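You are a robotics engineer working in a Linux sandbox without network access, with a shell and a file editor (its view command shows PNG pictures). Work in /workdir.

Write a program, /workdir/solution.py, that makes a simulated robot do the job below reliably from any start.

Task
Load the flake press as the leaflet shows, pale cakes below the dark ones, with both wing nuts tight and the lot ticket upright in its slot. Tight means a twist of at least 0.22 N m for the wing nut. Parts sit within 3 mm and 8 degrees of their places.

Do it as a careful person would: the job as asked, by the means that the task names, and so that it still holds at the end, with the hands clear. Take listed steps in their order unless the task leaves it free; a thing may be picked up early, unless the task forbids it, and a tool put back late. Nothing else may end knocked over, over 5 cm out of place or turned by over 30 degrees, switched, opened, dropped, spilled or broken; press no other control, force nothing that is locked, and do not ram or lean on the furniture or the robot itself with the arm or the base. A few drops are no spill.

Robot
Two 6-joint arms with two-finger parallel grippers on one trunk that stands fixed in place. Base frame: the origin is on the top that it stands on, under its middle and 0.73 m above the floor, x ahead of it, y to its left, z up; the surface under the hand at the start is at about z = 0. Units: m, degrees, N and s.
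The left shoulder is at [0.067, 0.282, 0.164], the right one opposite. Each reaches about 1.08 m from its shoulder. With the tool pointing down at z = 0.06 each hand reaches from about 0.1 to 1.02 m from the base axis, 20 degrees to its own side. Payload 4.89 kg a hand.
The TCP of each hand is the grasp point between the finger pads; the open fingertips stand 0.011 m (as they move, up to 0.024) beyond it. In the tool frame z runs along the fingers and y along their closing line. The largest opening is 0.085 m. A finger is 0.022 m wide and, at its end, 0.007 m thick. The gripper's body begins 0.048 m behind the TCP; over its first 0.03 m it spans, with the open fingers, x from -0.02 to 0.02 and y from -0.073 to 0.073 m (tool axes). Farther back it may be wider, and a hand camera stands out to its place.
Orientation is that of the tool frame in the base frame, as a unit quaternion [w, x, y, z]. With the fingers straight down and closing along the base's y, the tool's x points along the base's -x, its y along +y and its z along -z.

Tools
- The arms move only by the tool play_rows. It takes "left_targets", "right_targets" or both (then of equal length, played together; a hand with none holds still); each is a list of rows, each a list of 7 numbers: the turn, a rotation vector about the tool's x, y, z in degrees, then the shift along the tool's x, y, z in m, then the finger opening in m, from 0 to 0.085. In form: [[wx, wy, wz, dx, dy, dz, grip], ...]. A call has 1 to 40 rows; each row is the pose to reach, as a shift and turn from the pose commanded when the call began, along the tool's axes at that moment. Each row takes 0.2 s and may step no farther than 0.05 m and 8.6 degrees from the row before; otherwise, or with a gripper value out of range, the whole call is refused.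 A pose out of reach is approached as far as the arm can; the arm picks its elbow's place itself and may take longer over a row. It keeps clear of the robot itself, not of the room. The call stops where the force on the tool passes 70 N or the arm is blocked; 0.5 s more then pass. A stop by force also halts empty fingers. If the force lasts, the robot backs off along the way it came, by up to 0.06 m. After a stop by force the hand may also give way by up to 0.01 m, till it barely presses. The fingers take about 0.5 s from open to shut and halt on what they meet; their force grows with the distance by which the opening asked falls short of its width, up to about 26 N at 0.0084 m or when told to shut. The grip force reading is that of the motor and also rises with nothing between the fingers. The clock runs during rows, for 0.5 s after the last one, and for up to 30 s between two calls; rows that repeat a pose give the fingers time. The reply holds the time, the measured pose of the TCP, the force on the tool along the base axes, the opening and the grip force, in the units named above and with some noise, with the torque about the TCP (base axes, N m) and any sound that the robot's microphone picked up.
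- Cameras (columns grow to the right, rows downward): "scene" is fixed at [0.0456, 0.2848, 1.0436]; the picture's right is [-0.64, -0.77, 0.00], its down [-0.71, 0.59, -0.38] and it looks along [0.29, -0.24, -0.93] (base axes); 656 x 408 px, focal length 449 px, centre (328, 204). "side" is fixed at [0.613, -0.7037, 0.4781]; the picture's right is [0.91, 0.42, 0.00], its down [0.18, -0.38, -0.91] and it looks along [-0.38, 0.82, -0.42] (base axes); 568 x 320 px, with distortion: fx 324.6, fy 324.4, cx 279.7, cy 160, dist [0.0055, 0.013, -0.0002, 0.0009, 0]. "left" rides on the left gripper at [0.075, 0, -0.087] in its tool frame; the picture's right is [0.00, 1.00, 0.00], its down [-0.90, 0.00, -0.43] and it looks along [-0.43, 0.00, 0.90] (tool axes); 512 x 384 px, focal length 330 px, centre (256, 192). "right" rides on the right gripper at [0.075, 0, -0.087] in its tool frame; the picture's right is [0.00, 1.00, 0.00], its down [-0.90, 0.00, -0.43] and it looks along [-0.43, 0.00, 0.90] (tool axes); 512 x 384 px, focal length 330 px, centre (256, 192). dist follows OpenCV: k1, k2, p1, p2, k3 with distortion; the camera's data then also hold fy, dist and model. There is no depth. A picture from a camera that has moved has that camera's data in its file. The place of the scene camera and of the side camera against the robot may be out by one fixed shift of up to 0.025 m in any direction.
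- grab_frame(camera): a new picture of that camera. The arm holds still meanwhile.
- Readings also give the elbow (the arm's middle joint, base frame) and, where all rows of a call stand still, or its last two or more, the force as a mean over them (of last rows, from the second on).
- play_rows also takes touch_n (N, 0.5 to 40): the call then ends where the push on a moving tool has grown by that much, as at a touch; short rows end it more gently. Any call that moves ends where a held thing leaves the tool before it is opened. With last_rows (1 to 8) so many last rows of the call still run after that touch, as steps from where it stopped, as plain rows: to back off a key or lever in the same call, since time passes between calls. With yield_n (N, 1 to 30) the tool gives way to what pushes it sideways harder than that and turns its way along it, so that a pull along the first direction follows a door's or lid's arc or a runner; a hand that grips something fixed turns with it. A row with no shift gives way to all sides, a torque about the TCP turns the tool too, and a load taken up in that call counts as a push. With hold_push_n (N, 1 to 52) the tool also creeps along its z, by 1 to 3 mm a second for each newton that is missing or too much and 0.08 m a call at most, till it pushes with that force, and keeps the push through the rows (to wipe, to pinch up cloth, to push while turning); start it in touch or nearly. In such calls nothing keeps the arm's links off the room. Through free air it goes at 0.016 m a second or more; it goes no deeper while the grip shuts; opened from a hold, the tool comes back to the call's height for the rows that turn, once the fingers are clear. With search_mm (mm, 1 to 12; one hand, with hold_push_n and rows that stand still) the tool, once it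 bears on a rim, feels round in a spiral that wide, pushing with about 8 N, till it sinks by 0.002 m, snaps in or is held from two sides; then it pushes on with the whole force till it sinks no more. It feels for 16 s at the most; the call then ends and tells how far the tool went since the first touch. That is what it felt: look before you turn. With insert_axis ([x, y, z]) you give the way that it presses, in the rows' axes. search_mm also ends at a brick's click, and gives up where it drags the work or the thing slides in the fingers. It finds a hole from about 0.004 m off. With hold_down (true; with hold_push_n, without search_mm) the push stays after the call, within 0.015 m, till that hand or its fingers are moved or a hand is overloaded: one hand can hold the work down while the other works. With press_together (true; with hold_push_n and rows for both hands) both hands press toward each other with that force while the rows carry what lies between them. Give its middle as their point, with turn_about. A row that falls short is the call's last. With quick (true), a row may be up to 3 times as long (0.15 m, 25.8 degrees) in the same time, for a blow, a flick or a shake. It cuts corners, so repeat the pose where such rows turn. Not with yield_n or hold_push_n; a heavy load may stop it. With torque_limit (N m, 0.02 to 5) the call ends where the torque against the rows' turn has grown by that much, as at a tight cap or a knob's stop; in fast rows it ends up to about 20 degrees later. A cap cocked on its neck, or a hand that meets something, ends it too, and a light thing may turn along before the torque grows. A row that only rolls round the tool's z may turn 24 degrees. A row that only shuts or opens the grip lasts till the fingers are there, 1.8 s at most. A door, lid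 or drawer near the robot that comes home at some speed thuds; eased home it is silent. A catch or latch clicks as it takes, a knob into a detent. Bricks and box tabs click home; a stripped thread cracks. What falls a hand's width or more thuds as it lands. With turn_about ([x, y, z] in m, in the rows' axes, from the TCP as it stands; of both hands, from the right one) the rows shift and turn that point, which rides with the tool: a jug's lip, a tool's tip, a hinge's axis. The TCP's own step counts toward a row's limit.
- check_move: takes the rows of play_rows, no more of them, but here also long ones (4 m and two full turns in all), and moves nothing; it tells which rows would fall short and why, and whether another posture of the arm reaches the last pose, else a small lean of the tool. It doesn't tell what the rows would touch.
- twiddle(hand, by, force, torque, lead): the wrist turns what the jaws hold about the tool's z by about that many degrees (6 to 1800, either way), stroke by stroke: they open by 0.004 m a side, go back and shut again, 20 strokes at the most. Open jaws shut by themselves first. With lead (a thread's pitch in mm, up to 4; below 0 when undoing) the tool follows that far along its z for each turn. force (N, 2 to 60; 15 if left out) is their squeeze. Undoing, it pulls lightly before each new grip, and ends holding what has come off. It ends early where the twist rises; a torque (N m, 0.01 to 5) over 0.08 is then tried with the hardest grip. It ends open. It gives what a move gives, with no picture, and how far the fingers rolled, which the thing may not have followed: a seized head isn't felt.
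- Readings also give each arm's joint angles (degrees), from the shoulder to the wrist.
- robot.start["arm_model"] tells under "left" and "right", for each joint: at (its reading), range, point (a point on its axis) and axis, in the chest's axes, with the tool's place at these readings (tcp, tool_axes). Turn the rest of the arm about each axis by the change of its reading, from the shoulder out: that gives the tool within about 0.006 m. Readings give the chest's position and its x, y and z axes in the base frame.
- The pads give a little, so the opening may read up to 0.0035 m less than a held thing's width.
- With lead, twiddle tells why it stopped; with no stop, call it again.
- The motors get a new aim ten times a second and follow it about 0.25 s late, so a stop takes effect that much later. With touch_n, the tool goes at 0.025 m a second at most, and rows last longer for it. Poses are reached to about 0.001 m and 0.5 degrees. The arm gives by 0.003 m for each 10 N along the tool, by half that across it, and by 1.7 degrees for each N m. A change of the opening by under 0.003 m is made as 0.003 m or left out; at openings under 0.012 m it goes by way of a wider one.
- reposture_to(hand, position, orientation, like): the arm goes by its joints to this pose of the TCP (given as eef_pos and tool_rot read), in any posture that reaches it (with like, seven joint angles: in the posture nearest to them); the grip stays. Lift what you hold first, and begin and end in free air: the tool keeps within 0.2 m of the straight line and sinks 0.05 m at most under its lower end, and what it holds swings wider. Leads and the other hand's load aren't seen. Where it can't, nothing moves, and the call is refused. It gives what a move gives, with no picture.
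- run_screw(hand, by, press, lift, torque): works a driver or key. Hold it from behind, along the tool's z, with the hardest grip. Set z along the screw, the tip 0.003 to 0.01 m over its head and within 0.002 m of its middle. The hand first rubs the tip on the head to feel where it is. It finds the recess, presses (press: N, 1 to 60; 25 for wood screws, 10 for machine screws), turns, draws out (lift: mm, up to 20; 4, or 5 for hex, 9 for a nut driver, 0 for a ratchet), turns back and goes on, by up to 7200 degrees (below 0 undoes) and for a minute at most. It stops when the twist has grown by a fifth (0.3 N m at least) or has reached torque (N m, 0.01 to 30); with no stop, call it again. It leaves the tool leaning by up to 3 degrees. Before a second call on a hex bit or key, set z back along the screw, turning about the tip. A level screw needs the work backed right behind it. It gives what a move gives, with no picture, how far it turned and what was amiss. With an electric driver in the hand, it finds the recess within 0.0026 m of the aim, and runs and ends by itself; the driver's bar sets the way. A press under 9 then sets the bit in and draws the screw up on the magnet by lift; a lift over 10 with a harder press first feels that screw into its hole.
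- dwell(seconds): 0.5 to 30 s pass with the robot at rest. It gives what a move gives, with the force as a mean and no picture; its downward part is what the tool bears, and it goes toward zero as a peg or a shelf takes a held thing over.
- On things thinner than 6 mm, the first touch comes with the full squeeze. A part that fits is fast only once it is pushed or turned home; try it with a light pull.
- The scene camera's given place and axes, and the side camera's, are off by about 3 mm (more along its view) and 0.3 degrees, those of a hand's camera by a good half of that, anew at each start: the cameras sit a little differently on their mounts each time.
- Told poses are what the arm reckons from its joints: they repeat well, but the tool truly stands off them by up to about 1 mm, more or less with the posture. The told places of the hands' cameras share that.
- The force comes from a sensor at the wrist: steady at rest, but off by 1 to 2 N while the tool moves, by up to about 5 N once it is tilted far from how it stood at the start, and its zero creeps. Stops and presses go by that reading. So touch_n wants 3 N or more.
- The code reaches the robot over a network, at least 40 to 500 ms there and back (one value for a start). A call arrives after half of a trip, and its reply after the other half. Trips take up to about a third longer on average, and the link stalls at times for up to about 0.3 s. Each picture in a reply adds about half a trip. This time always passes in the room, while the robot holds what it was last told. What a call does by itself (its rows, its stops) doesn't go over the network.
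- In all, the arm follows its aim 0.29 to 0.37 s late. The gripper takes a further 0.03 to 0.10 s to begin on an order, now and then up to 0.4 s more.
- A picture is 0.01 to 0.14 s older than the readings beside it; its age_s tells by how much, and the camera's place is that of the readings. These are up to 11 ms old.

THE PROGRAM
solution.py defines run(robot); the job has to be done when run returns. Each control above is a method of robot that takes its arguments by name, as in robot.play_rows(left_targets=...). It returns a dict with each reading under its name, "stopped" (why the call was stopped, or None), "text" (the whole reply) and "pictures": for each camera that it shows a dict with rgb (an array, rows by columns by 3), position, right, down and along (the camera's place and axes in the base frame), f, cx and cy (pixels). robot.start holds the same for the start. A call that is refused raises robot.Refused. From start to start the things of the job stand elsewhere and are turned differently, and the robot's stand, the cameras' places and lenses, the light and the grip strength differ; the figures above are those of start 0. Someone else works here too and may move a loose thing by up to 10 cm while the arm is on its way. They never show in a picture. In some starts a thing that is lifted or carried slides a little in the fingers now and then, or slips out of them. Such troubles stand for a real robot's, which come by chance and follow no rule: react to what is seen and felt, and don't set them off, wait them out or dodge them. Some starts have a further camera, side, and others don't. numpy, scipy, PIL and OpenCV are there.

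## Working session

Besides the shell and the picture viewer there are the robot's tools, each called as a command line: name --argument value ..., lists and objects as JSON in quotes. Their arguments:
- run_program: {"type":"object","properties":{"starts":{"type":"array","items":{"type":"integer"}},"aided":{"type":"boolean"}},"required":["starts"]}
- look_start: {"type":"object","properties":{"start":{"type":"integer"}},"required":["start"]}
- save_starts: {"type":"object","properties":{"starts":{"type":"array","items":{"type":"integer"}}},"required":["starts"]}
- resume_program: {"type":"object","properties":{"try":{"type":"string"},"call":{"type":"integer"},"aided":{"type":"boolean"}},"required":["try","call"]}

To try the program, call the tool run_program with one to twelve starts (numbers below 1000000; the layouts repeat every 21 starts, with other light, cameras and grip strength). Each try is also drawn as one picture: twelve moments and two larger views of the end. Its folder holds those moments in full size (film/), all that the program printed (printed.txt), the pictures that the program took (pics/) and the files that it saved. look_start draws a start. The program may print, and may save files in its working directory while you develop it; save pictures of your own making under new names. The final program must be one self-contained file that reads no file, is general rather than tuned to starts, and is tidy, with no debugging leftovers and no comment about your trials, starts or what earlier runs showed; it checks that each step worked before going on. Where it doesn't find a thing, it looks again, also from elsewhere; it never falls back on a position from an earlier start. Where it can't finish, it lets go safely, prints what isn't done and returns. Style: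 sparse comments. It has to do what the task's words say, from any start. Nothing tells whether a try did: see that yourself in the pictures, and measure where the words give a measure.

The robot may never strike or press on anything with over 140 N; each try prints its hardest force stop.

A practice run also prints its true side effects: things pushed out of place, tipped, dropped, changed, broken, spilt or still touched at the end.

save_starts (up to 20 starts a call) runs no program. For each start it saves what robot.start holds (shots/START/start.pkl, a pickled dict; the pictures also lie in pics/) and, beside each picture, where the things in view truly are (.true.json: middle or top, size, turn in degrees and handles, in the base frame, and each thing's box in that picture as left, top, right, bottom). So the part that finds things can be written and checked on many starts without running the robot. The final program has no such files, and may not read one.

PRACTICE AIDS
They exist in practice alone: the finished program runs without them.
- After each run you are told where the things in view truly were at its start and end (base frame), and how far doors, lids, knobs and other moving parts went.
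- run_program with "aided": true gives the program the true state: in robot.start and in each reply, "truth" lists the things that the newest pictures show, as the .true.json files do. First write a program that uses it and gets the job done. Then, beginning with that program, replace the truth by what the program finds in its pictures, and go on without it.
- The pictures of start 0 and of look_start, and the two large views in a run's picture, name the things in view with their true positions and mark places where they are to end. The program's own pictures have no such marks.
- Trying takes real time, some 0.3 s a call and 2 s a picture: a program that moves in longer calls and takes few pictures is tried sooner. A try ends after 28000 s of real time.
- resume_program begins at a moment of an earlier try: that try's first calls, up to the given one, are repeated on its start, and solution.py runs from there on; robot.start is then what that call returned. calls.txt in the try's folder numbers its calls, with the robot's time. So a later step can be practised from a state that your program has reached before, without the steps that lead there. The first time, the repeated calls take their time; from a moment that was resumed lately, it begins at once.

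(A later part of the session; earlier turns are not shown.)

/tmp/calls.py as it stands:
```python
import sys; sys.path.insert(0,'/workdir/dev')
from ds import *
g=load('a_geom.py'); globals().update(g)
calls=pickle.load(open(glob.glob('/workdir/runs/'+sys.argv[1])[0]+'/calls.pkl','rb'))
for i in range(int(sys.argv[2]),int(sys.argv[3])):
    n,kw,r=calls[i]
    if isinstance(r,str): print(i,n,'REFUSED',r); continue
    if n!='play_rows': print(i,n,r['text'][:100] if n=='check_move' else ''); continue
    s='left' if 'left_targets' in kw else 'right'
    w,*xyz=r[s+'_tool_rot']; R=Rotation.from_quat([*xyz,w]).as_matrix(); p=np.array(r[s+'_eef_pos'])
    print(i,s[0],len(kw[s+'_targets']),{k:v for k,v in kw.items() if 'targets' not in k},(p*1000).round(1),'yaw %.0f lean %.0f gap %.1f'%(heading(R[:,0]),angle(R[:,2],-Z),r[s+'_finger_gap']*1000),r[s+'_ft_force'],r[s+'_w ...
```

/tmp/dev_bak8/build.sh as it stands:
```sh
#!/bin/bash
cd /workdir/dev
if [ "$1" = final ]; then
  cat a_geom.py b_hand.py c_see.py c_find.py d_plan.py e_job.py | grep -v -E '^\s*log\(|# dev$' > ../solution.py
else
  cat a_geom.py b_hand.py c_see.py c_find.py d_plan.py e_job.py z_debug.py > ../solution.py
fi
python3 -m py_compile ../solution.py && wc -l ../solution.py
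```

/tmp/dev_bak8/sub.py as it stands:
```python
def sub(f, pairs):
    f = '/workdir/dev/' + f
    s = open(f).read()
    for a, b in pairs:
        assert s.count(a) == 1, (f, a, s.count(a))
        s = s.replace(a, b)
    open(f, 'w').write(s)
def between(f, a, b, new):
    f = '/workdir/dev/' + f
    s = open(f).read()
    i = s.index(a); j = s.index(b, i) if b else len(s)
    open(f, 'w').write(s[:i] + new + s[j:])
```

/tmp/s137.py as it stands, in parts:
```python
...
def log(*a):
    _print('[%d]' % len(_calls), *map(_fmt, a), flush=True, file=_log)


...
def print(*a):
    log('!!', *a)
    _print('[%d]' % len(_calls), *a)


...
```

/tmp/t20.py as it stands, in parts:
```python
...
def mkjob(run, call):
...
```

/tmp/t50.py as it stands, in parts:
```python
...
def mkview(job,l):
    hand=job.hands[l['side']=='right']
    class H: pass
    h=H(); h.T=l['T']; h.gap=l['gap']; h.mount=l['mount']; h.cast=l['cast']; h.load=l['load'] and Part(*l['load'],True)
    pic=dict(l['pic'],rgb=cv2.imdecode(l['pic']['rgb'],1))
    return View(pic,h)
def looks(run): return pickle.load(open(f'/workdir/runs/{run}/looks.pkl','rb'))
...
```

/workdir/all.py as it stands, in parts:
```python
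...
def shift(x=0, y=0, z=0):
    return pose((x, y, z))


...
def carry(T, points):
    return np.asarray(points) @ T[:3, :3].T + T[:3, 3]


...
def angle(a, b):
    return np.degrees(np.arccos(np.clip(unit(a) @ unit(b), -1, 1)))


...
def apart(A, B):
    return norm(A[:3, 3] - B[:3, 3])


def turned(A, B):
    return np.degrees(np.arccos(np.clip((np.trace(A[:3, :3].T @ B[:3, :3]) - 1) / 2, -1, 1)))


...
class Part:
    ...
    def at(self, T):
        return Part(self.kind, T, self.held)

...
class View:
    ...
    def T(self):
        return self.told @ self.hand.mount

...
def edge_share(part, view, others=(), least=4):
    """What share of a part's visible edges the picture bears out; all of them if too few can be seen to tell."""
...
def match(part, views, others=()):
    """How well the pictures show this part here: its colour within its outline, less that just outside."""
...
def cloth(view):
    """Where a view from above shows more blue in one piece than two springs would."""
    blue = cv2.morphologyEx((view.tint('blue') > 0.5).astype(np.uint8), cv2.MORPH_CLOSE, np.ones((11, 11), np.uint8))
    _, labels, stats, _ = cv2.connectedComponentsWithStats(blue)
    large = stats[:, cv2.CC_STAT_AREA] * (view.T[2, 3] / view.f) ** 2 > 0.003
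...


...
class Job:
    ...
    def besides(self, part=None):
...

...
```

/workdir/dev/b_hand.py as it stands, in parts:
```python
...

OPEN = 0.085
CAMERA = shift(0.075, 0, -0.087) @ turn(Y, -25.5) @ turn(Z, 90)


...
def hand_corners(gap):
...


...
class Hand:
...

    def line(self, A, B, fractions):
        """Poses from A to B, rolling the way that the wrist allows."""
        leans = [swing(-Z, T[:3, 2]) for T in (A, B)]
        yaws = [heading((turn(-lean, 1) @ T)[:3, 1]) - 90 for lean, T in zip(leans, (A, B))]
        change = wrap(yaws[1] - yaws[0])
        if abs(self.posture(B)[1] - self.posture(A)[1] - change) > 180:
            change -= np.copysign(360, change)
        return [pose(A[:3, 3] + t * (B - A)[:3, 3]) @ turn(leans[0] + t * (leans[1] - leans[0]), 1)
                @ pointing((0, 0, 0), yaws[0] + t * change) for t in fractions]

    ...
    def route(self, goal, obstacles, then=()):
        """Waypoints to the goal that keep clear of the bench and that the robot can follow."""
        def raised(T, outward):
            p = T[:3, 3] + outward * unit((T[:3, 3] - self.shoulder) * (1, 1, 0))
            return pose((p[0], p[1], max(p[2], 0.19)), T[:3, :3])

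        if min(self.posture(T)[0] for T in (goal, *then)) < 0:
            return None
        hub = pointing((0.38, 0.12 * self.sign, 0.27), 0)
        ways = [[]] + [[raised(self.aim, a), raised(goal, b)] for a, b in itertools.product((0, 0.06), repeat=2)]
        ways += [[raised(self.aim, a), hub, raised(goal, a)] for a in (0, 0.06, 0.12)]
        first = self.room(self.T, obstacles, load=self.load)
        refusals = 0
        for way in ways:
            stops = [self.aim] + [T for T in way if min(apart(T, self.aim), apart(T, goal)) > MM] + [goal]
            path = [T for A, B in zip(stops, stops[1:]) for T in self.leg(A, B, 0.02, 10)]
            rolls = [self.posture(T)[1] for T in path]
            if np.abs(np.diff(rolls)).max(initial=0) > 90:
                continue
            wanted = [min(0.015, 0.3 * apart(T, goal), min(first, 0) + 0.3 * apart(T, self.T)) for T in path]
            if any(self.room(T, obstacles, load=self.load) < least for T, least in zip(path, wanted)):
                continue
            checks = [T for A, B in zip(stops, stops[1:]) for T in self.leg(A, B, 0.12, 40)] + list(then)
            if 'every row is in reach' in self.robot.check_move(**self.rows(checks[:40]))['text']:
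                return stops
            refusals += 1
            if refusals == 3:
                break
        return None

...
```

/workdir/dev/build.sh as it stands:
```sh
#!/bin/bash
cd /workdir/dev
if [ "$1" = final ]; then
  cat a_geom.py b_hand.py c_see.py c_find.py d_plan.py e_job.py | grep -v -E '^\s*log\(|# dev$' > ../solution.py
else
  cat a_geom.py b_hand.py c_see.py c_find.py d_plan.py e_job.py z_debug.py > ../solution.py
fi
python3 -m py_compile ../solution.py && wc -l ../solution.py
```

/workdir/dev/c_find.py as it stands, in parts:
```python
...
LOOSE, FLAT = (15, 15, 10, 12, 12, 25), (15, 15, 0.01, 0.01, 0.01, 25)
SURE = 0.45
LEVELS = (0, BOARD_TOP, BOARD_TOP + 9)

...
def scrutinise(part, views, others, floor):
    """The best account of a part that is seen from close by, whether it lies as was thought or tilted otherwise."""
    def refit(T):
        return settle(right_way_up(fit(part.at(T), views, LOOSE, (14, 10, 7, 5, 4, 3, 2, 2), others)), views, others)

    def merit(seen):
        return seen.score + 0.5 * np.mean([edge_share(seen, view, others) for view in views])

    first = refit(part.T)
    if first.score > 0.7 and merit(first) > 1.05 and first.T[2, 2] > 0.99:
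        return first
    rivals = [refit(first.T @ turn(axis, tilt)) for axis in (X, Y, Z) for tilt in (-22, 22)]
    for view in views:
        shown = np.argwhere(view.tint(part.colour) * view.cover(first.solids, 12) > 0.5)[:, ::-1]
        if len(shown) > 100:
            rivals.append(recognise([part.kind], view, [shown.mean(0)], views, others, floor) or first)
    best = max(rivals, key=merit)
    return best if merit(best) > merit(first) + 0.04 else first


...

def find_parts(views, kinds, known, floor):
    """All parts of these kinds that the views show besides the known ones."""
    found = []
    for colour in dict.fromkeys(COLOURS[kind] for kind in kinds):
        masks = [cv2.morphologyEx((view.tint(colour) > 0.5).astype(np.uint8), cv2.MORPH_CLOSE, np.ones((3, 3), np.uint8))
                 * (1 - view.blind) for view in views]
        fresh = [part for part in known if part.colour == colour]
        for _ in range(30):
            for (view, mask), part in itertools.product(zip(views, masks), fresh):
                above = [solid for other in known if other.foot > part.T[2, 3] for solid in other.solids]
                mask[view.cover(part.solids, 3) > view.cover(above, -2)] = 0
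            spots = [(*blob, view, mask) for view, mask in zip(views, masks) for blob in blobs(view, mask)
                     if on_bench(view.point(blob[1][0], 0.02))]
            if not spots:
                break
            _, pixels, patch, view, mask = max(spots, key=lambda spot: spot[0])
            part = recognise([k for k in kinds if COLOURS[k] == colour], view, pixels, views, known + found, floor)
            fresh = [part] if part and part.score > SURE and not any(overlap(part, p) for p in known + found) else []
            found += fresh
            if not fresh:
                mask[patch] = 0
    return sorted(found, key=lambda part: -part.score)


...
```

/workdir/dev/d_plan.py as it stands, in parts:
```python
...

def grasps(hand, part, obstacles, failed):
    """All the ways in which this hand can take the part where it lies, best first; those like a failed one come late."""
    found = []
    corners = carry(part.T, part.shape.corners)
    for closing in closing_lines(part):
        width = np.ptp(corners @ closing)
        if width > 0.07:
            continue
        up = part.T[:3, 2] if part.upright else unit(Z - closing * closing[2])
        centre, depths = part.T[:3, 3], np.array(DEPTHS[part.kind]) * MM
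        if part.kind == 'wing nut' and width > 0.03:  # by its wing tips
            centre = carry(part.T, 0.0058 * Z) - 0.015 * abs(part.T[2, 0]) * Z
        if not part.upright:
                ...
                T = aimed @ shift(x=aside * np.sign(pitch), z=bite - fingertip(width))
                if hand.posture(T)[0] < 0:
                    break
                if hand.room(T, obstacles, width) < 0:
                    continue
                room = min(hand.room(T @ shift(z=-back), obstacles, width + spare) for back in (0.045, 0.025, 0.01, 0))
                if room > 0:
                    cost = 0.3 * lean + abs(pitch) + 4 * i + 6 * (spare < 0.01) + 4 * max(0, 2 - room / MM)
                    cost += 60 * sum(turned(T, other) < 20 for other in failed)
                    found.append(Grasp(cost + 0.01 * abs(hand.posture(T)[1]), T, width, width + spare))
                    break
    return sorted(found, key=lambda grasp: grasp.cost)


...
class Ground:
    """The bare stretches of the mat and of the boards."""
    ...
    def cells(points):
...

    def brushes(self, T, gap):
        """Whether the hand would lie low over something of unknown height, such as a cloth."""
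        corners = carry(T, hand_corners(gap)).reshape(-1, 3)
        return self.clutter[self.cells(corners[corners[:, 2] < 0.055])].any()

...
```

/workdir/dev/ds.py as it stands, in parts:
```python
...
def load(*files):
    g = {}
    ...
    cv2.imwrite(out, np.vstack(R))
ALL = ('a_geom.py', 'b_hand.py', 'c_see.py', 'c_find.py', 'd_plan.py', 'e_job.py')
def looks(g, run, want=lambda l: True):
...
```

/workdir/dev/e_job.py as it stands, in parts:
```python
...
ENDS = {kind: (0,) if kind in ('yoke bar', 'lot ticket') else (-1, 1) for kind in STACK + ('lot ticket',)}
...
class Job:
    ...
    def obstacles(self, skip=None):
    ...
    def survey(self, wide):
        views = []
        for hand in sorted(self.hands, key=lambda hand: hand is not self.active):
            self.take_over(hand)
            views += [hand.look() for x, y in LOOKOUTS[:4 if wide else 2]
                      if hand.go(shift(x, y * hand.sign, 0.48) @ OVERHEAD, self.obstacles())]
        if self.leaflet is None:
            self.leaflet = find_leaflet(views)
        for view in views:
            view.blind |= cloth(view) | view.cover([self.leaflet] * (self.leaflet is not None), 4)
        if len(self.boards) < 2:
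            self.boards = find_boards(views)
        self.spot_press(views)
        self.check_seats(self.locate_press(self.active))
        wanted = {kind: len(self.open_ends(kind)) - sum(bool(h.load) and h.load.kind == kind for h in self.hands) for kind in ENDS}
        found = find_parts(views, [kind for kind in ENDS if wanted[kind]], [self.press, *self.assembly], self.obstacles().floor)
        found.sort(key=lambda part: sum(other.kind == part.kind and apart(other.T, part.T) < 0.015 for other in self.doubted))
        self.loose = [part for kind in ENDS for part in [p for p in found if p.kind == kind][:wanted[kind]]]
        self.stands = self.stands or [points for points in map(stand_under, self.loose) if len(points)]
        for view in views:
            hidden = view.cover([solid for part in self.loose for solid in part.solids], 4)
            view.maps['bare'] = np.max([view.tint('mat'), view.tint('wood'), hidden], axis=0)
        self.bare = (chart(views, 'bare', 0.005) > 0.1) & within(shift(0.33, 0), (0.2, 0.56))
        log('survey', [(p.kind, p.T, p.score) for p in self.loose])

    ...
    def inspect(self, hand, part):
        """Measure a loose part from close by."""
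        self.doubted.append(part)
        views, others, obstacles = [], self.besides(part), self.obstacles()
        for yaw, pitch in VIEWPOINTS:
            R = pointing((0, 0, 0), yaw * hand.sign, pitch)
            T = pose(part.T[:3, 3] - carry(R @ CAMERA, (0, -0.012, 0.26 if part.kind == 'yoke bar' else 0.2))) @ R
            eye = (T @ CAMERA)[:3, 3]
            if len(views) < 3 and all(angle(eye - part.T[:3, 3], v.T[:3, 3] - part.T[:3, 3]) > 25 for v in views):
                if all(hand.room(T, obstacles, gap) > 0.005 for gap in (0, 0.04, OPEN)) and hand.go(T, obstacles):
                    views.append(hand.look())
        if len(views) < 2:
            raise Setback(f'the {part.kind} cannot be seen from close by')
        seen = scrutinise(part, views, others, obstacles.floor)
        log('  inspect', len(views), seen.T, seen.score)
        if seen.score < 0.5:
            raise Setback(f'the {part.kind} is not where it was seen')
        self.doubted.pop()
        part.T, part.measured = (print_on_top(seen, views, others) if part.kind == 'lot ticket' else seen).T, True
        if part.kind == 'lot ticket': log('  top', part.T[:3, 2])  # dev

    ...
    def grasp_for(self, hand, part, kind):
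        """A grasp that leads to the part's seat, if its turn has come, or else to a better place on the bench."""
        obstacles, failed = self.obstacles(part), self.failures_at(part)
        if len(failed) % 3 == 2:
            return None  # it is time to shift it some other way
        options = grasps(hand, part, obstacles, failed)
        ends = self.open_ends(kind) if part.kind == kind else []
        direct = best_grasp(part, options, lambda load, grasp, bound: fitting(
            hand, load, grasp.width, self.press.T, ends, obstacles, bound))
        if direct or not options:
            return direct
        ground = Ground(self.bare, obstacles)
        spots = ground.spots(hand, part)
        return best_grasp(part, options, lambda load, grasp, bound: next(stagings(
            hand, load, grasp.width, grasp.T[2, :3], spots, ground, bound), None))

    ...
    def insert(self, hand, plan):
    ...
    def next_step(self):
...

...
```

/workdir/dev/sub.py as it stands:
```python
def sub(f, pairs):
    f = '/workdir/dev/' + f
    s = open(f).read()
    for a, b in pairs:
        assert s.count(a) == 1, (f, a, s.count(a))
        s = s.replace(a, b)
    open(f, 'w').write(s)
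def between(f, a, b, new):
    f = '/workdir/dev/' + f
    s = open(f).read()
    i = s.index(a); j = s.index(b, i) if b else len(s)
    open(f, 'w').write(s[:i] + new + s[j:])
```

View /workdir/runs/052_start3167/film.png

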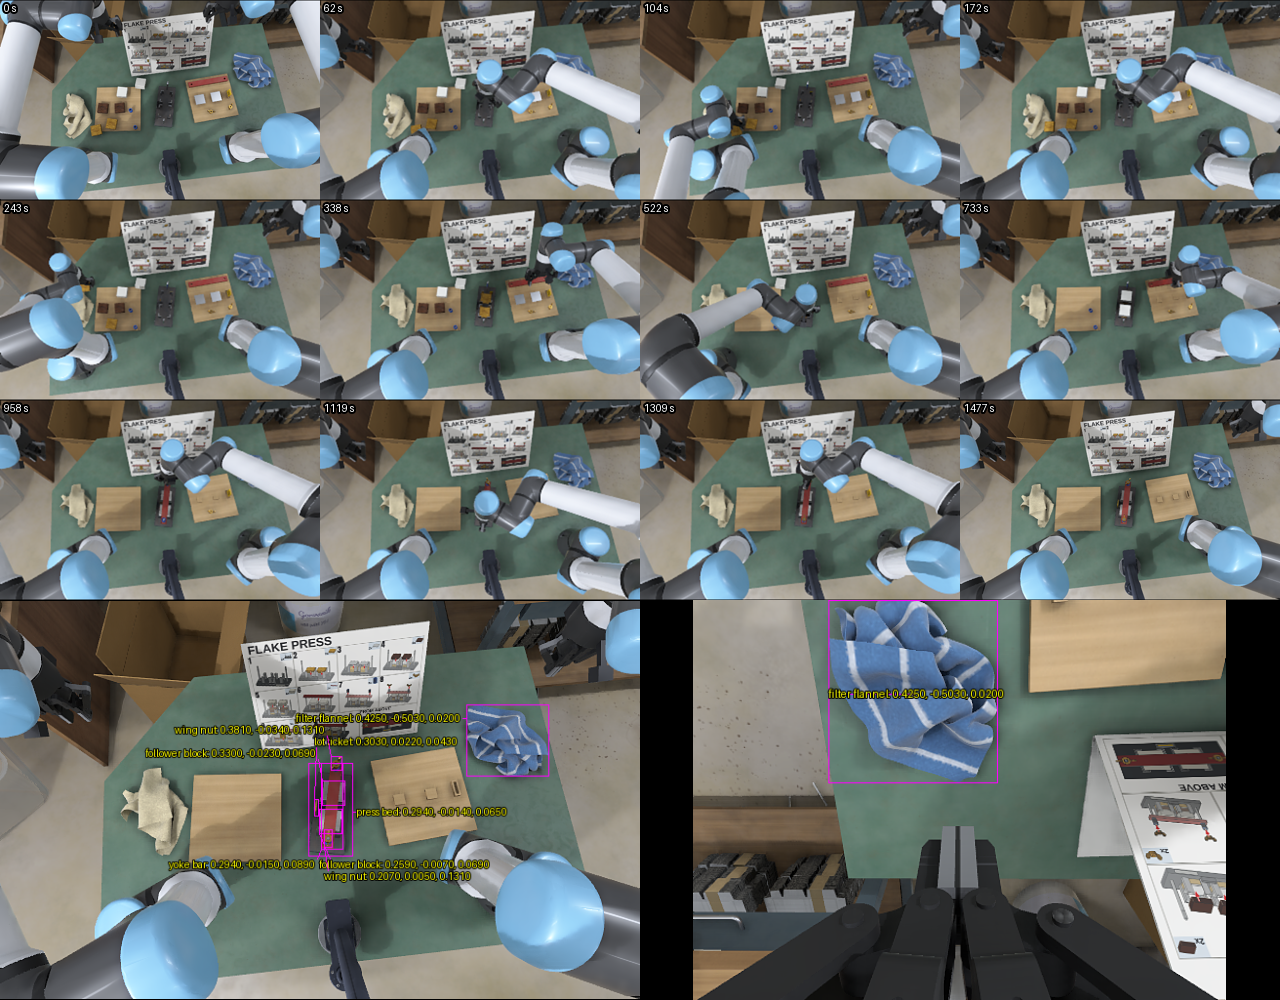

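```bash
cat > /tmp/t54.py <<'E'
import sys,pickle,cv2,numpy as np
run=sys.argv[1]; calls=list(map(int,sys.argv[2].split(',')))
L=pickle.load(open(f'/workdir/runs/{run}/looks.pkl','rb'))
ims=[]
for c in calls:
    l=[l for l in L if l['call']>=c][0]
    im=cv2.imdecode(l['pic']['rgb'],1)[...,::-1].copy()
    cv2.putText(im,f"{l['call']} {l['tag']} {l['side']}",(5,20),0,0.6,(0,255,255),2); ims.append(cv2.resize(im,(426,320)))
while len(ims)%3: ims.append(ims[0]*0)
cv2.imwrite('/tmp/m.png',np.vstack([np.hstack(ims[i:i+3]) for i in range(0,len(ims),3)]))
E
python3 /tmp/t54.py 052_start3167 49,62,97,107,117,124; python3 /tmp/calls.py 052_start3167 104 122 | cut -c1-130
```

```text
104 check_move every row is in reach
105 l 10 {} [253.1 384.5  73.8] yaw 171 lean 23 gap 66.4 [-0.4, 1.0, -1.3] [-0.18, 0.01, 0.04] 
106 grab_frame 
107 l 13 {'touch_n': 5} [237.7 375.6  32.3] yaw 171 lean 23 gap 66.4 [-0.5, 0.5, -1.3] [-0.13, 0.02, 0.04] 
108 l 2 {} [237.7 375.6  32.3] yaw 171 lean 23 gap 54.4 [-0.6, 0.9, -1.1] [-0.16, 0.0, 0.06] 
109 l 2 {} [237.7 375.7  32.3] yaw 171 lean 23 gap 50.4 [-0.6, 0.7, -1.1] [-0.12, -0.01, 0.04] 
110 l 2 {} [237.8 375.8  32.5] yaw 171 lean 23 gap 50.0 [-0.5, 0.8, -1.2] [-0.14, 0.02, 0.05] 
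111 l 2 {} [237.8 375.8  32.5] yaw 171 lean 23 gap 50.0 [-0.3, 0.9, -0.9] [-0.15, 0.02, 0.05] 
112 l 2 {} [237.8 375.8  32.5] yaw 171 lean 23 gap 50.0 [-0.6, 0.6, -1.0] [-0.11, 0.0, 0.04] 
113 l 3 {} [237.7 375.6  62.4] yaw 171 lean 23 gap 50.0 [-1.3, 0.9, -1.8] [-0.18, -0.1, 0.07] 
114 check_move every row is in reach
115 l 10 {} [450.  391.7  57.4] yaw 180 lean 20 gap 50.0 [-0.4, 0.7, -0.8] [-0.13, -0.04, 0.03] 
116 grab_frame 
117 l 8 {'touch_n': 5} [450.1 392.8  29.9] yaw 180 lean 20 gap 50.0 [-0.2, 0.3, -0.6] [-0.07, 0.0, 0.03] 
118 l 7 {'touch_n': 3} [450.6 392.7  27.6] yaw 180 lean 20 gap 50.0 [-0.2, 0.1, 0.2] [-0.04, -0.01, 0.01] stopped in row 5 (left h
119 l 2 {} [450.6 392.8  27.6] yaw 180 lean 20 gap 62.0 [-0.5, 0.3, -0.8] [-0.06, -0.03, 0.02] 
120 l 3 {} [465.3 392.7  70.4] yaw 180 lean 20 gap 62.0 [-0.6, 0.0, -1.0] [-0.02, -0.05, -0.01] 
121 check_move every row is in reach
```

View /tmp/m.png

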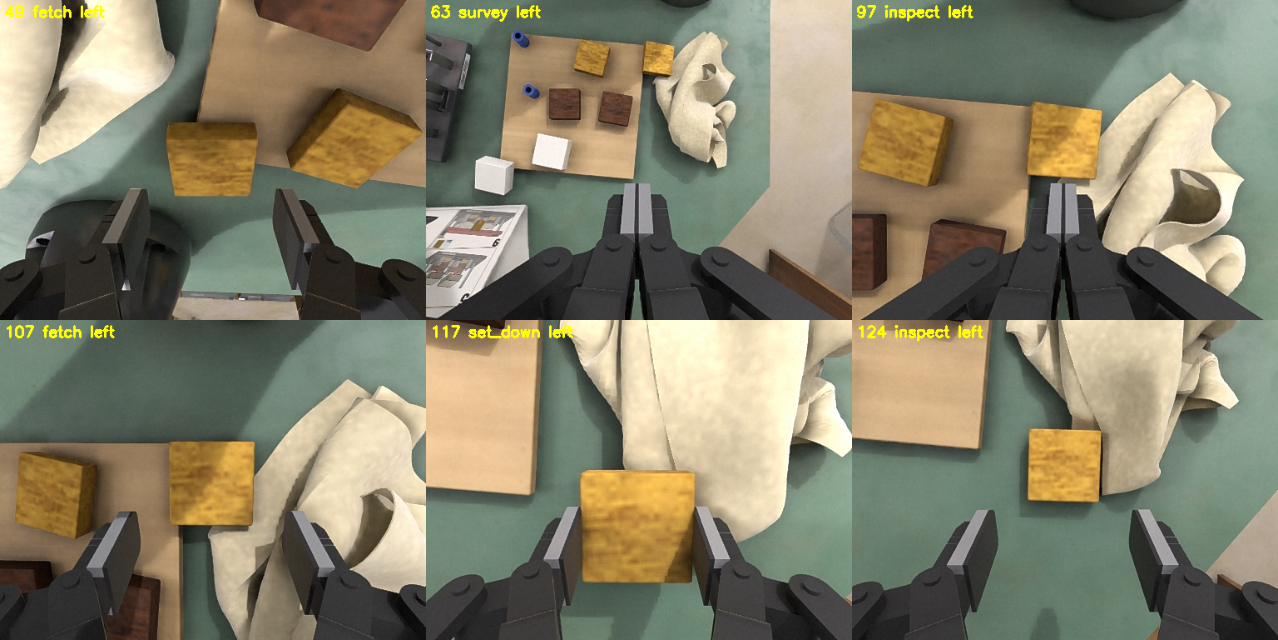

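```bash
cd /workdir/dev; python3 - <<'E'
from sub import *
sub('b_hand.py', [
("""        ways = [[]] + [[raised(self.aim, a), raised(goal, b)] for a, b in itertools.product((0, 0.06), repeat=2)]
        ways += [[raised(self.aim, a), hub, raised(goal, a)] for a in (0, 0.06, 0.12)]
""", """        ways = [[raised(self.aim, a), raised(goal, b)] for a, b in itertools.product((0, 0.06), repeat=2)]
        ways += [[raised(self.aim, a), hub, raised(goal, a)] for a in (0, 0.06, 0.12)]
        skims = norm((goal - self.aim)[:2, 3]) > 0.03 and min(map(self.lowest, (self.aim, goal))) < CLOTH_TOP
        ways = ways + [[]] if skims else [[]] + ways
"""),
("""    def line(self, A, B, fractions):
""", """    def lowest(self, T):
        fingers = carry(T, hand_corners(self.gap))[..., 2].min()
        return min(fingers, self.load.at(T @ self.load.T).foot) if self.load else fingers

    def line(self, A, B, fractions):
"""),
("""OPEN = 0.085
""", """OPEN = 0.085
CLOTH_TOP = 0.055  # what passes lower than this may catch a crumpled cloth
"""),
])
sub('d_plan.py', [
("def grasps(hand, part, obstacles, failed):", "def grasps(hand, part, ground, failed):"),
("""    found = []
    corners = carry(part.T, part.shape.corners)
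""", """    found, obstacles = [], ground.obstacles
    corners = carry(part.T, part.shape.corners)
"""),
("cost += 60 * sum(turned(T, other) < 20 for other in failed)", "cost += 60 * sum(turned(T, other) < 20 for other in failed) + 2 * ground.brushes(T, width + spare)"),
('''"""Whether the hand would lie low over something of unknown height, such as a cloth."""''', '''"""How many corners of the hand would lie low over something of unknown height, such as a cloth."""'''),
("return self.clutter[self.cells(corners[corners[:, 2] < 0.055])].any()", "return np.count_nonzero(self.clutter[self.cells(corners[corners[:, 2] < CLOTH_TOP])])"),
])
sub('e_job.py', [
("""        options = grasps(hand, part, obstacles, failed)
""", """        ground = Ground(self.bare, obstacles)
        options = grasps(hand, part, ground, failed)
"""),
("""            return direct
        ground = Ground(self.bare, obstacles)
""", """            return direct
"""),
])
E
cat > /tmp/t55.py <<'E'
import sys; sys.path.insert(0,'/tmp')
from t50 import *
import glob,time,os
n=0
for d in sorted(glob.glob('/workdir/runs/'+sys.argv[1])):
    run=os.path.basename(d); L=looks(run); job,_=mkjob(run,30)
    for i,l in enumerate(L):
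        if l['tag']!='fetch': continue
        job.press=Part('press',l['press']); job.seated=dict(l['seated']); job.stands=l['stands']; job.boards=l['boards']; job.bare=l['bare']
        job.loose=[Part(*p) for p in l['loose']]
        part=min(job.loose,key=lambda p:apart(p.T,l['part'][1]))
        hand=job.hands[l['side']=='right']
        gr=job.grasp_for(hand,part,job.next_step())
        old=l['T']@shift(z=0.045); n+=1
        ground=Ground(job.bare,job.obstacles(part))
        if not gr: print(run,l['call'],'none'); continue
        b0,b1=ground.brushes(old,l['gap']),ground.brushes(gr.T,gr.opening)
        if turned(gr.T,old)>3 or apart(gr.T,old)>0.002 or b1: print(run,l['call'],part.kind,(part.T[:3,3]*1000).round(),'turned',round(turned(gr.T,old)),'brush',b0,b1,'cost',round(gr.cost),'lean',round(angle(old[:3,2],-Z)),round(angle(gr.T[:3,2],-Z)),flush=True)
print(n)
E
export OMP_NUM_THREADS=1 OPENBLAS_NUM_THREADS=1; (timeout 560 python3 /tmp/t55.py '051_*' > /tmp/o1.txt 2>&1 &  timeout 560 python3 /tmp/t55.py '052_*' > /tmp/o2.txt 2>&1; wait); cat /tmp/o1.txt /tmp/o2.txt
```

```text
051_start3150 133 pale cake [426. 140.   8.] turned 90 brush 1 0 cost 10 lean 0 0
051_start3150 510 wing nut [ 309. -337.    7.] turned 0 brush 3 2 cost 89 lean 27 27
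051_start3151 78 pale cake [196. 306.  19.] turned 0 brush 1 1 cost 53 lean 31 31
051_start3155 391 yoke bar [ 436. -195.   15.] turned 0 brush 4 4 cost 18 lean 18 18
051_start3156 509 wing nut [ 308. -489.   11.] turned 90 brush 0 1 cost 3 lean 0 0
051_start3156 615 wing nut [ 191. -121.    8.] turned 0 brush 1 1 cost 81 lean 12 12
051_start3158 49 pale cake [225. 404.  19.] turned 0 brush 1 1 cost 32 lean 20 20
051_start3164 49 pale cake [238. 324.  19.] turned 0 brush 1 1 cost 20 lean 12 12
051_start3164 409 die spring [224.  88.   9.] turned 0 brush 1 1 cost 52 lean 12 12
051_start3169 105 pale cake [210.  51.   8.] turned 90 brush 2 0 cost 5 lean 0 0
200
052_start3152 451 wing nut [ 215. -248.   21.] turned 0 brush 1 1 cost 11 lean 5 5
052_start3153 49 pale cake [204. 318.  19.] turned 0 brush 1 1 cost 32 lean 20 20
052_start3157 900 lot ticket [ 315. -235.   36.] turned 180 brush 0 0 cost 0 lean 0 0
052_start3165 76 pale cake [470. 438.   8.] turned 0 brush 2 2 cost 7 lean 0 0
052_start3165 214 dark cake [320. 384.  19.] turned 90 brush 5 0 cost 2 lean 0 0
052_start3166 76 pale cake [194. 244.  18.] turned 0 brush 2 2 cost 35 lean 21 21
052_start3166 132 pale cake [191.  23.   8.] turned 90 brush 2 0 cost 5 lean 0 0
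052_start3167 49 pale cake [208. 338.  19.] turned 99 brush 1 0 cost 41 lean 20 27
052_start3167 107 pale cake [231. 372.  14.] turned 0 brush 21 20 cost 71 lean 23 23
052_start3167 383 follower block [433.  50.  14.] turned 0 brush 2 2 cost 5 lean 0 0
052_start3168 132 pale cake [219. 196.   8.] turned 90 brush 1 0 cost 5 lean 0 0
052_start3168 365 dark cake [352. 195.   8.] turned 90 brush 2 0 cost 2 lean 0 0
052_start3170 232 parting plate [ 313. -179.   22.] turned 90 brush 0 0 cost 1 lean 0 0
052_start3178 103 pale cake [444.  15.   8.] turned 0 brush 1 1 cost 5 lean 0 0
052_start3178 483 die spring [293. 139.   9.] turned 0 brush 1 1 cost 204 lean 0 0
205
```

```bash
cd /workdir/dev; f() { /tmp/lg $1 $2 $3 150 | grep -v "press \|survey\|pre-grasp\|== \|seated\|gripped" | head -$4; echo; }; f 052_start3178 395 545 22; f 052_start3157 835 930 12; f 052_start3168 200 380 24;
```

```text
[404]   inspect 3 <[284.4, 264.3, 24.0] yaw -15.9 tilt 0.0> 0.853
[404]   grasp 0.07179 <[284.4, 264.3, 41.4] yaw 179.1 tilt 180.0> 0.018
[417]   hold [-0.0, 1.0, -0.0] [-0.0, 0.0, -0.0] (1.377 1.377) 0.7233
[420]   lowered -0.1898 36.01 [0.2, 0.6, 1.0] [0.2, -0.1]
[432]   inspect 3 <[244.9, 184.6, 9.2] yaw -179.9 tilt 89.2> 0
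[432] !! Setback: the die spring is not where it was seen.
[478]   inspect 3 <[293.4, 139.2, 9.0] yaw 90.6 tilt 90.0> 0.8336
[478]   grasp 201.7 <[293.4, 139.2, 24.9] yaw 90.6 tilt 180.0> 0.026
[490]   staging 200 <[218.0, 150.0, 9.9] yaw -180.0 tilt 90.0> <[218.4, 150.0, 25.2] yaw 180.0 tilt 180.0>
[493]   hold [0.0, -0.2, -0.0] [0.0, 0.0, 0.4] (1.04 1.07) 0.7585
[495]   down [-0.1, -0.1, -0.5]
[506]   inspect 3 <[217.2, 150.5, 10.0] yaw -178.1 tilt 85.4> 0.823
[506]   grasp 43.43 <[217.1, 150.9, 27.2] yaw 90.7 tilt 168.0> 0.018
[516]   staging 24.14 <[218.0, 150.0, 17.4] yaw -45.4 tilt 11.4> <[232.1, 158.1, 22.4] yaw -150.0 tilt 118.0>
[519]   hold [-0.0, -4.3, -0.0] [0.3, 0.0, 2.0] (1.192 1.588) 6.144
[519]   staging 59.65 <[362.0, 276.0, 27.7] yaw -45.3 tilt 9.7> <[378.2, 285.3, 31.5] yaw -150.0 tilt 112.0>
[522]   hold [-0.0, -0.1, -0.1] [0.0, 0.0, -0.4] (1.495 1.522) 0.6593
[524]   down [-0.6, 0.1, -1.1]
[535]   inspect 3 <[365.2, 278.3, 24.0] yaw -63.7 tilt 0.0> 0.8484
[535]   grasp 0.1509 <[365.2, 278.3, 41.4] yaw 176.3 tilt 180.0> 0.018

[842]   inspect 3 <[315.0, -234.9, 36.0] yaw 179.9 tilt 0.0> 0.6814
[842]   top [-0.0, -0.0, 1.0]
[842]   grasp 7.844 <[315.0, -234.9, 75.4] yaw 179.9 tilt 180.0> 0.004
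[849]   STOP stopped in row 3 (right hand): the held thing left the tool; the commanded pose is now the measured one
[849] !! Setback: the lot ticket has slipped out of the fingers.
[895]   inspect 3 <[314.5, -234.8, 36.0] yaw -0.0 tilt 0.0> 0.6618
[895]   top [-0.0, -0.0, 1.0]
[895]   grasp 9.438 <[314.5, -234.8, 75.4] yaw -0.0 tilt 180.0> 0.004
[909]   lowered -0.1008 5.504 [-1.1, 0.0, -0.1] [0.2, -0.1]
[914]   tapped 0 [0.3, -0.2, 0.0] [-0.9, -0.2, 0.5]

[202]   inspect 3 <[314.4, -35.8, 22.5] yaw -4.2 tilt 0.0> 0.9603
[202]   grasp 1.423 <[314.4, -35.8, 38.6] yaw 175.8 tilt 180.0> 0.05
[213]   STOP stopped in row 3 (right hand): the held thing left the tool; the commanded pose is now the measured one
[213] !! Setback: the parting plate has slipped out of the fingers.
[259]   inspect 3 <[313.6, -36.2, 22.5] yaw -5.8 tilt 0.0> 0.9625
[259]   grasp 1.434 <[313.6, -36.2, 38.6] yaw -95.8 tilt 180.0> 0.05
[273]   hold [0.0, -0.4, -0.1] [0.1, 0.0, 0.4] (1.531 1.535) 1.01
[276]   lowered 1.398 29 [0.3, -0.3, 0.1] [0.3, -0.2]
[299]   inspect 3 <[300.4, 452.7, 19.0] yaw -7.6 tilt 0.0> 0.6847
[299]   grasp 14.4 <[300.6, 454.1, 35.0] yaw -97.6 tilt 175.0> 0.05
[313]   hold [0.0, -1.4, 0.1] [-0.7, 0.0, 9.0] (0.2032 1.371) 14.99
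[313]   staging 1.281 <[353.0, 195.0, 8.0] yaw -90.1 tilt 0.0> <[355.0, 195.0, 33.2] yaw -180.0 tilt 173.6>
[316]   hold [0.1, 0.7, -0.0] [-0.5, 0.0, -0.2] (1.352 1.367) 1.907
[318]   down [-0.0, -0.3, -1.8]
[329]   inspect 3 <[314.5, 365.4, 19.0] yaw 5.0 tilt 0.0> 0.6999
[329]   grasp 0.813 <[314.5, 365.4, 34.1] yaw -175.0 tilt 180.0> 0.05
[343]   hold [0.0, 1.1, 0.0] [-1.4, 0.0, 7.6] (0.7901 1.386) 11.82
[346]   hold [-0.0, -1.0, 0.0] [0.2, 0.0, -0.5] (1.391 1.406) 1.226
[349]   lowered -1.823 24 [0.4, 0.5, 0.6] [0.6, -0.6]
[361]   inspect 3 <[352.0, 195.4, 8.0] yaw 89.4 tilt 0.0> 0.5233
[361]   grasp 0.9553 <[352.0, 195.4, 23.1] yaw 179.4 tilt 180.0> 0.05
[375]   hold [-0.0, 0.5, 0.1] [-1.6, 0.0, 1.5] (1.35 1.369) 2.35
[378]   lowered 0.09793 24 [-0.2, 0.4, 1.2] [0.6, -0.3]
```

```bash
cat > /tmp/t56.py <<'E'
import sys; sys.path.insert(0,'/tmp')
from t50 import *
import glob,time,os,collections
S=collections.defaultdict(list)
for d in sorted(sum((glob.glob('/workdir/runs/'+a) for a in sys.argv[1:]),[])):
    run=os.path.basename(d)
    if not os.path.exists(d+'/looks.pkl'): continue
    L=looks(run); job,_=mkjob(run,30)
    for i,l in enumerate(L):
        if l['tag']!='fetch': continue
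        ins=[]
        for k in range(i-1,i-4,-1):
            if L[k]['tag']=='inspect': ins.insert(0,L[k])
            else: break
        if len(ins)<2: continue
        ref=Part(*l['part'])
        job.press=Part('press',l['press']); job.seated=dict(l['seated'])
        job.loose=[Part(*p) for p in l['loose'] if apart(p[1],ref.T)>1e-6]
        others=job.besides()
        views=[mkview(job,x) for x in ins]
        S[ref.kind].append((round(match(ref,views,others),2),round(np.mean([edge_share(ref,v,others) for v in views]),2),run[:13],l['call']))
for k,v in S.items():
    print(k,len(v),'by score',[(float(a),float(b),c,d) for a,b,c,d in sorted(v)[:3]],'\n    by share',[(float(a),float(b),c,d) for a,b,c,d in sorted(v,key=lambda x:x[1])[:3]])
E
cd /workdir/dev; timeout 550 python3 /tmp/t56.py '05[12]_*' '04[357]_*'; python3 /tmp/t54.py 052_start3168 355,358,361
```

```text
pale cake 136 by score [(0.74, 0.7, '052_start3167', 134), (0.76, 0.75, '052_start3165', 49), (0.77, 0.76, '047_start2109', 76)] 
    by share [(0.87, 0.7, '043_start244', 49), (0.74, 0.7, '052_start3167', 134), (0.86, 0.71, '045_start1016', 97)]
parting plate 83 by score [(0.73, 0.7, '052_start3166', 231), (0.94, 0.91, '052_start3161', 145), (0.94, 0.93, '051_start3157', 201)] 
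    by share [(0.73, 0.7, '052_start3166', 231), (0.96, 0.9, '052_start3160', 145), (0.96, 0.91, '047_start2130', 201)]
dark cake 84 by score [(0.52, 0.63, '052_start3168', 365), (0.56, 0.79, '043_start246', 194), (0.58, 0.65, '045_start1017', 242)] 
    by share [(0.52, 0.63, '052_start3168', 365), (0.58, 0.65, '045_start1017', 242), (0.59, 0.68, '051_start3151', 244)]
follower block 84 by score [(0.46, 0.3, '051_start3157', 328), (0.77, 0.86, '043_start246', 244), (0.78, 0.83, '052_start3166', 393)] 
    by share [(0.46, 0.3, '051_start3157', 328), (0.88, 0.69, '045_start1016', 352), (0.87, 0.7, '051_start3156', 246)]
yoke bar 43 by score [(0.78, 0.89, '051_start3150', 370), (0.8, 0.86, '047_start2100', 370), (0.82, 0.76, '047_start2108', 558)] 
    by share [(0.82, 0.76, '047_start2108', 558), (0.85, 0.81, '052_start3157', 368), (0.83, 0.81, '052_start3178', 368)]
die spring 88 by score [(0.7, 0.8, '047_start2108', 626), (0.72, 0.8, '045_start1017', 364), (0.73, 0.89, '047_start2109', 412)] 
    by share [(0.83, 0.74, '051_start3154', 410), (0.8, 0.78, '045_start1017', 389), (0.79, 0.79, '043_start245', 416)]
wing nut 122 by score [(0.65, 0.58, '051_start3155', 500), (0.71, 0.76, '051_start3151', 451), (0.71, 0.77, '052_start3153', 499)] 
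    by share [(0.65, 0.58, '051_start3155', 500), (0.77, 0.71, '047_start2108', 823), (0.78, 0.71, '051_start3156', 585)]
lot ticket 41 by score [(0.63, 0.44, '051_start3169', 818), (0.64, 0.52, '043_start251', 716), (0.66, 0.52, '052_start3157', 900)] 
    by share [(0.71, 0.38, '052_start3152', 773), (0.69, 0.43, '043_start245', 788), (0.63, 0.44, '051_start3169', 818)]
```

View /tmp/m.png

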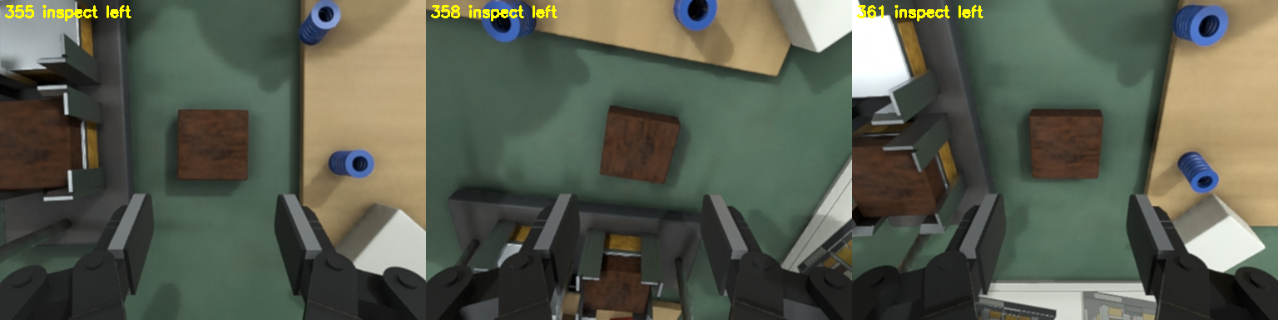

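```bash
cd /workdir/dev; python3 - <<'E'
from sub import *
sub('c_find.py', [
("""    return best if merit(best) > merit(first) + 0.04 else first
""", """    best = best if merit(best) > merit(first) + 0.04 else first
    return best if merit(best) > 0.66 else None
"""),
])
sub('e_job.py', [
("""        log('  inspect', len(views), seen.T, seen.score)
        if seen.score < 0.5:
""", """        log('  inspect', len(views), seen and (seen.T, seen.score))
        if not seen:
"""),
])
E
cd /workdir/runs; python3 - <<'E'
import glob,re,collections
S=collections.defaultdict(list)
for f in sorted(glob.glob('0[3-5]*_start*/log.txt')):
    if int(f[:3])<30: continue
    for l in open(f):
        if ' survey ' in l:
            for k,x,y,z,t,s in re.findall(r'\((\w+ \w+) <\[(\S+), (\S+), (\S+)\] yaw \S+ tilt (\S+)> (\S+?)\)',l):
                S[k].append((float(s),float(z),float(t),f[:13],l.split()[0]))
for k,v in S.items():
    v.sort(); print(k,len(v),v[len(v)//2][0],[(round(a[0],2),*a[1:]) for a in v[:4]])
print([(round(a[0],2),*a[1:]) for a in S['dark cake'] if a[1]<15])
E
```

```text
wing nut 284 0.7609 [(0.47, 8.8, 129.2, '045_start1017', '[526]'), (0.49, 9.9, 127.7, '036_start240/', '[582]'), (0.5, 29.8, 2.4, '033_start137/', '[713]'), (0.52, 29.2, 2.3, '034_start137/', '[113]')]
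lot ticket 169 0.919 [(0.48, 55.6, 5.4, '037_start234/', '[757]'), (0.57, 51.7, 8.5, '039_start234/', '[25]'), (0.78, 36.0, 0.0, '051_start3157', '[25]'), (0.79, 36.0, 0.0, '052_start3157', '[25]')]
pale cake 118 0.8296 [(0.71, 19.0, 0.0, '036_start240/', '[25]'), (0.71, 19.0, 0.0, '047_start2106', '[25]'), (0.73, 19.0, 0.0, '051_start3154', '[25]'), (0.73, 19.0, 0.0, '047_start2106', '[25]')]
parting plate 129 0.9394 [(0.66, 18.8, 16.4, '052_start3166', '[207]'), (0.73, 22.5, 0.0, '036_start232/', '[25]'), (0.74, 22.5, 0.0, '052_start3166', '[207]'), (0.76, 22.5, 0.0, '051_start3151', '[25]')]
dark cake 140 0.694 [(0.54, 19.0, 0.0, '036_start232/', '[25]'), (0.56, 19.0, 0.0, '051_start3151', '[25]'), (0.58, 19.0, 0.0, '043_start246/', '[25]'), (0.58, 41.7, 77.5, '047_start2108', '[25]')]
follower block 155 0.8378 [(0.54, 40.7, 69.9, '051_start3157', '[25]'), (0.61, 32.4, 1.7, '047_start2108', '[25]'), (0.67, 30.9, 2.4, '051_start3154', '[25]'), (0.69, 77.5, 12.5, '033_start136/', '[267]')]
yoke bar 102 0.8311 [(0.72, 17.0, 0.0, '036_start232/', '[25]'), (0.77, 18.4, 15.1, '033_start137/', '[380]'), (0.78, 17.0, 0.0, '052_start3160', '[25]'), (0.78, 17.0, 0.0, '052_start3166', '[25]')]
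die spring 217 0.7808 [(0.63, 24.0, 0.0, '036_start232/', '[25]'), (0.63, 24.0, 0.0, '047_start2108', '[25]'), (0.64, 24.0, 0.0, '043_start250/', '[25]'), (0.65, 24.0, 0.0, '036_start240/', '[25]')]
[]
```

```bash
cd /workdir/dev; python3 - <<'E'
from sub import *
sub('c_find.py', [
("SURE = 0.45\n", ""),
("def find_parts(views, kinds, known, floor):", "def find_parts(views, kinds, known, floor, sure):"),
('"""All parts of these kinds that the views show besides the known ones."""', '"""All parts of these kinds that the views show, with at least this score, besides the known ones."""'),
("part.score > SURE", "part.score > sure"),
])
sub('e_job.py', [
("""        found = find_parts(views, [kind for kind in ENDS if wanted[kind]], [self.press, *self.assembly], self.obstacles().floor)
""", """        found = find_parts(views, [kind for kind in ENDS if wanted[kind]], [self.press, *self.assembly], self.obstacles().floor,
                           0.3 if wide else 0.45)
"""),
])
E
grep -n SURE *.py; ./build.sh; python3 -m pyflakes ../solution.py 2>&1 | head
```

```text
1779 ../solution.py
python3.13: No module named pyflakes
```

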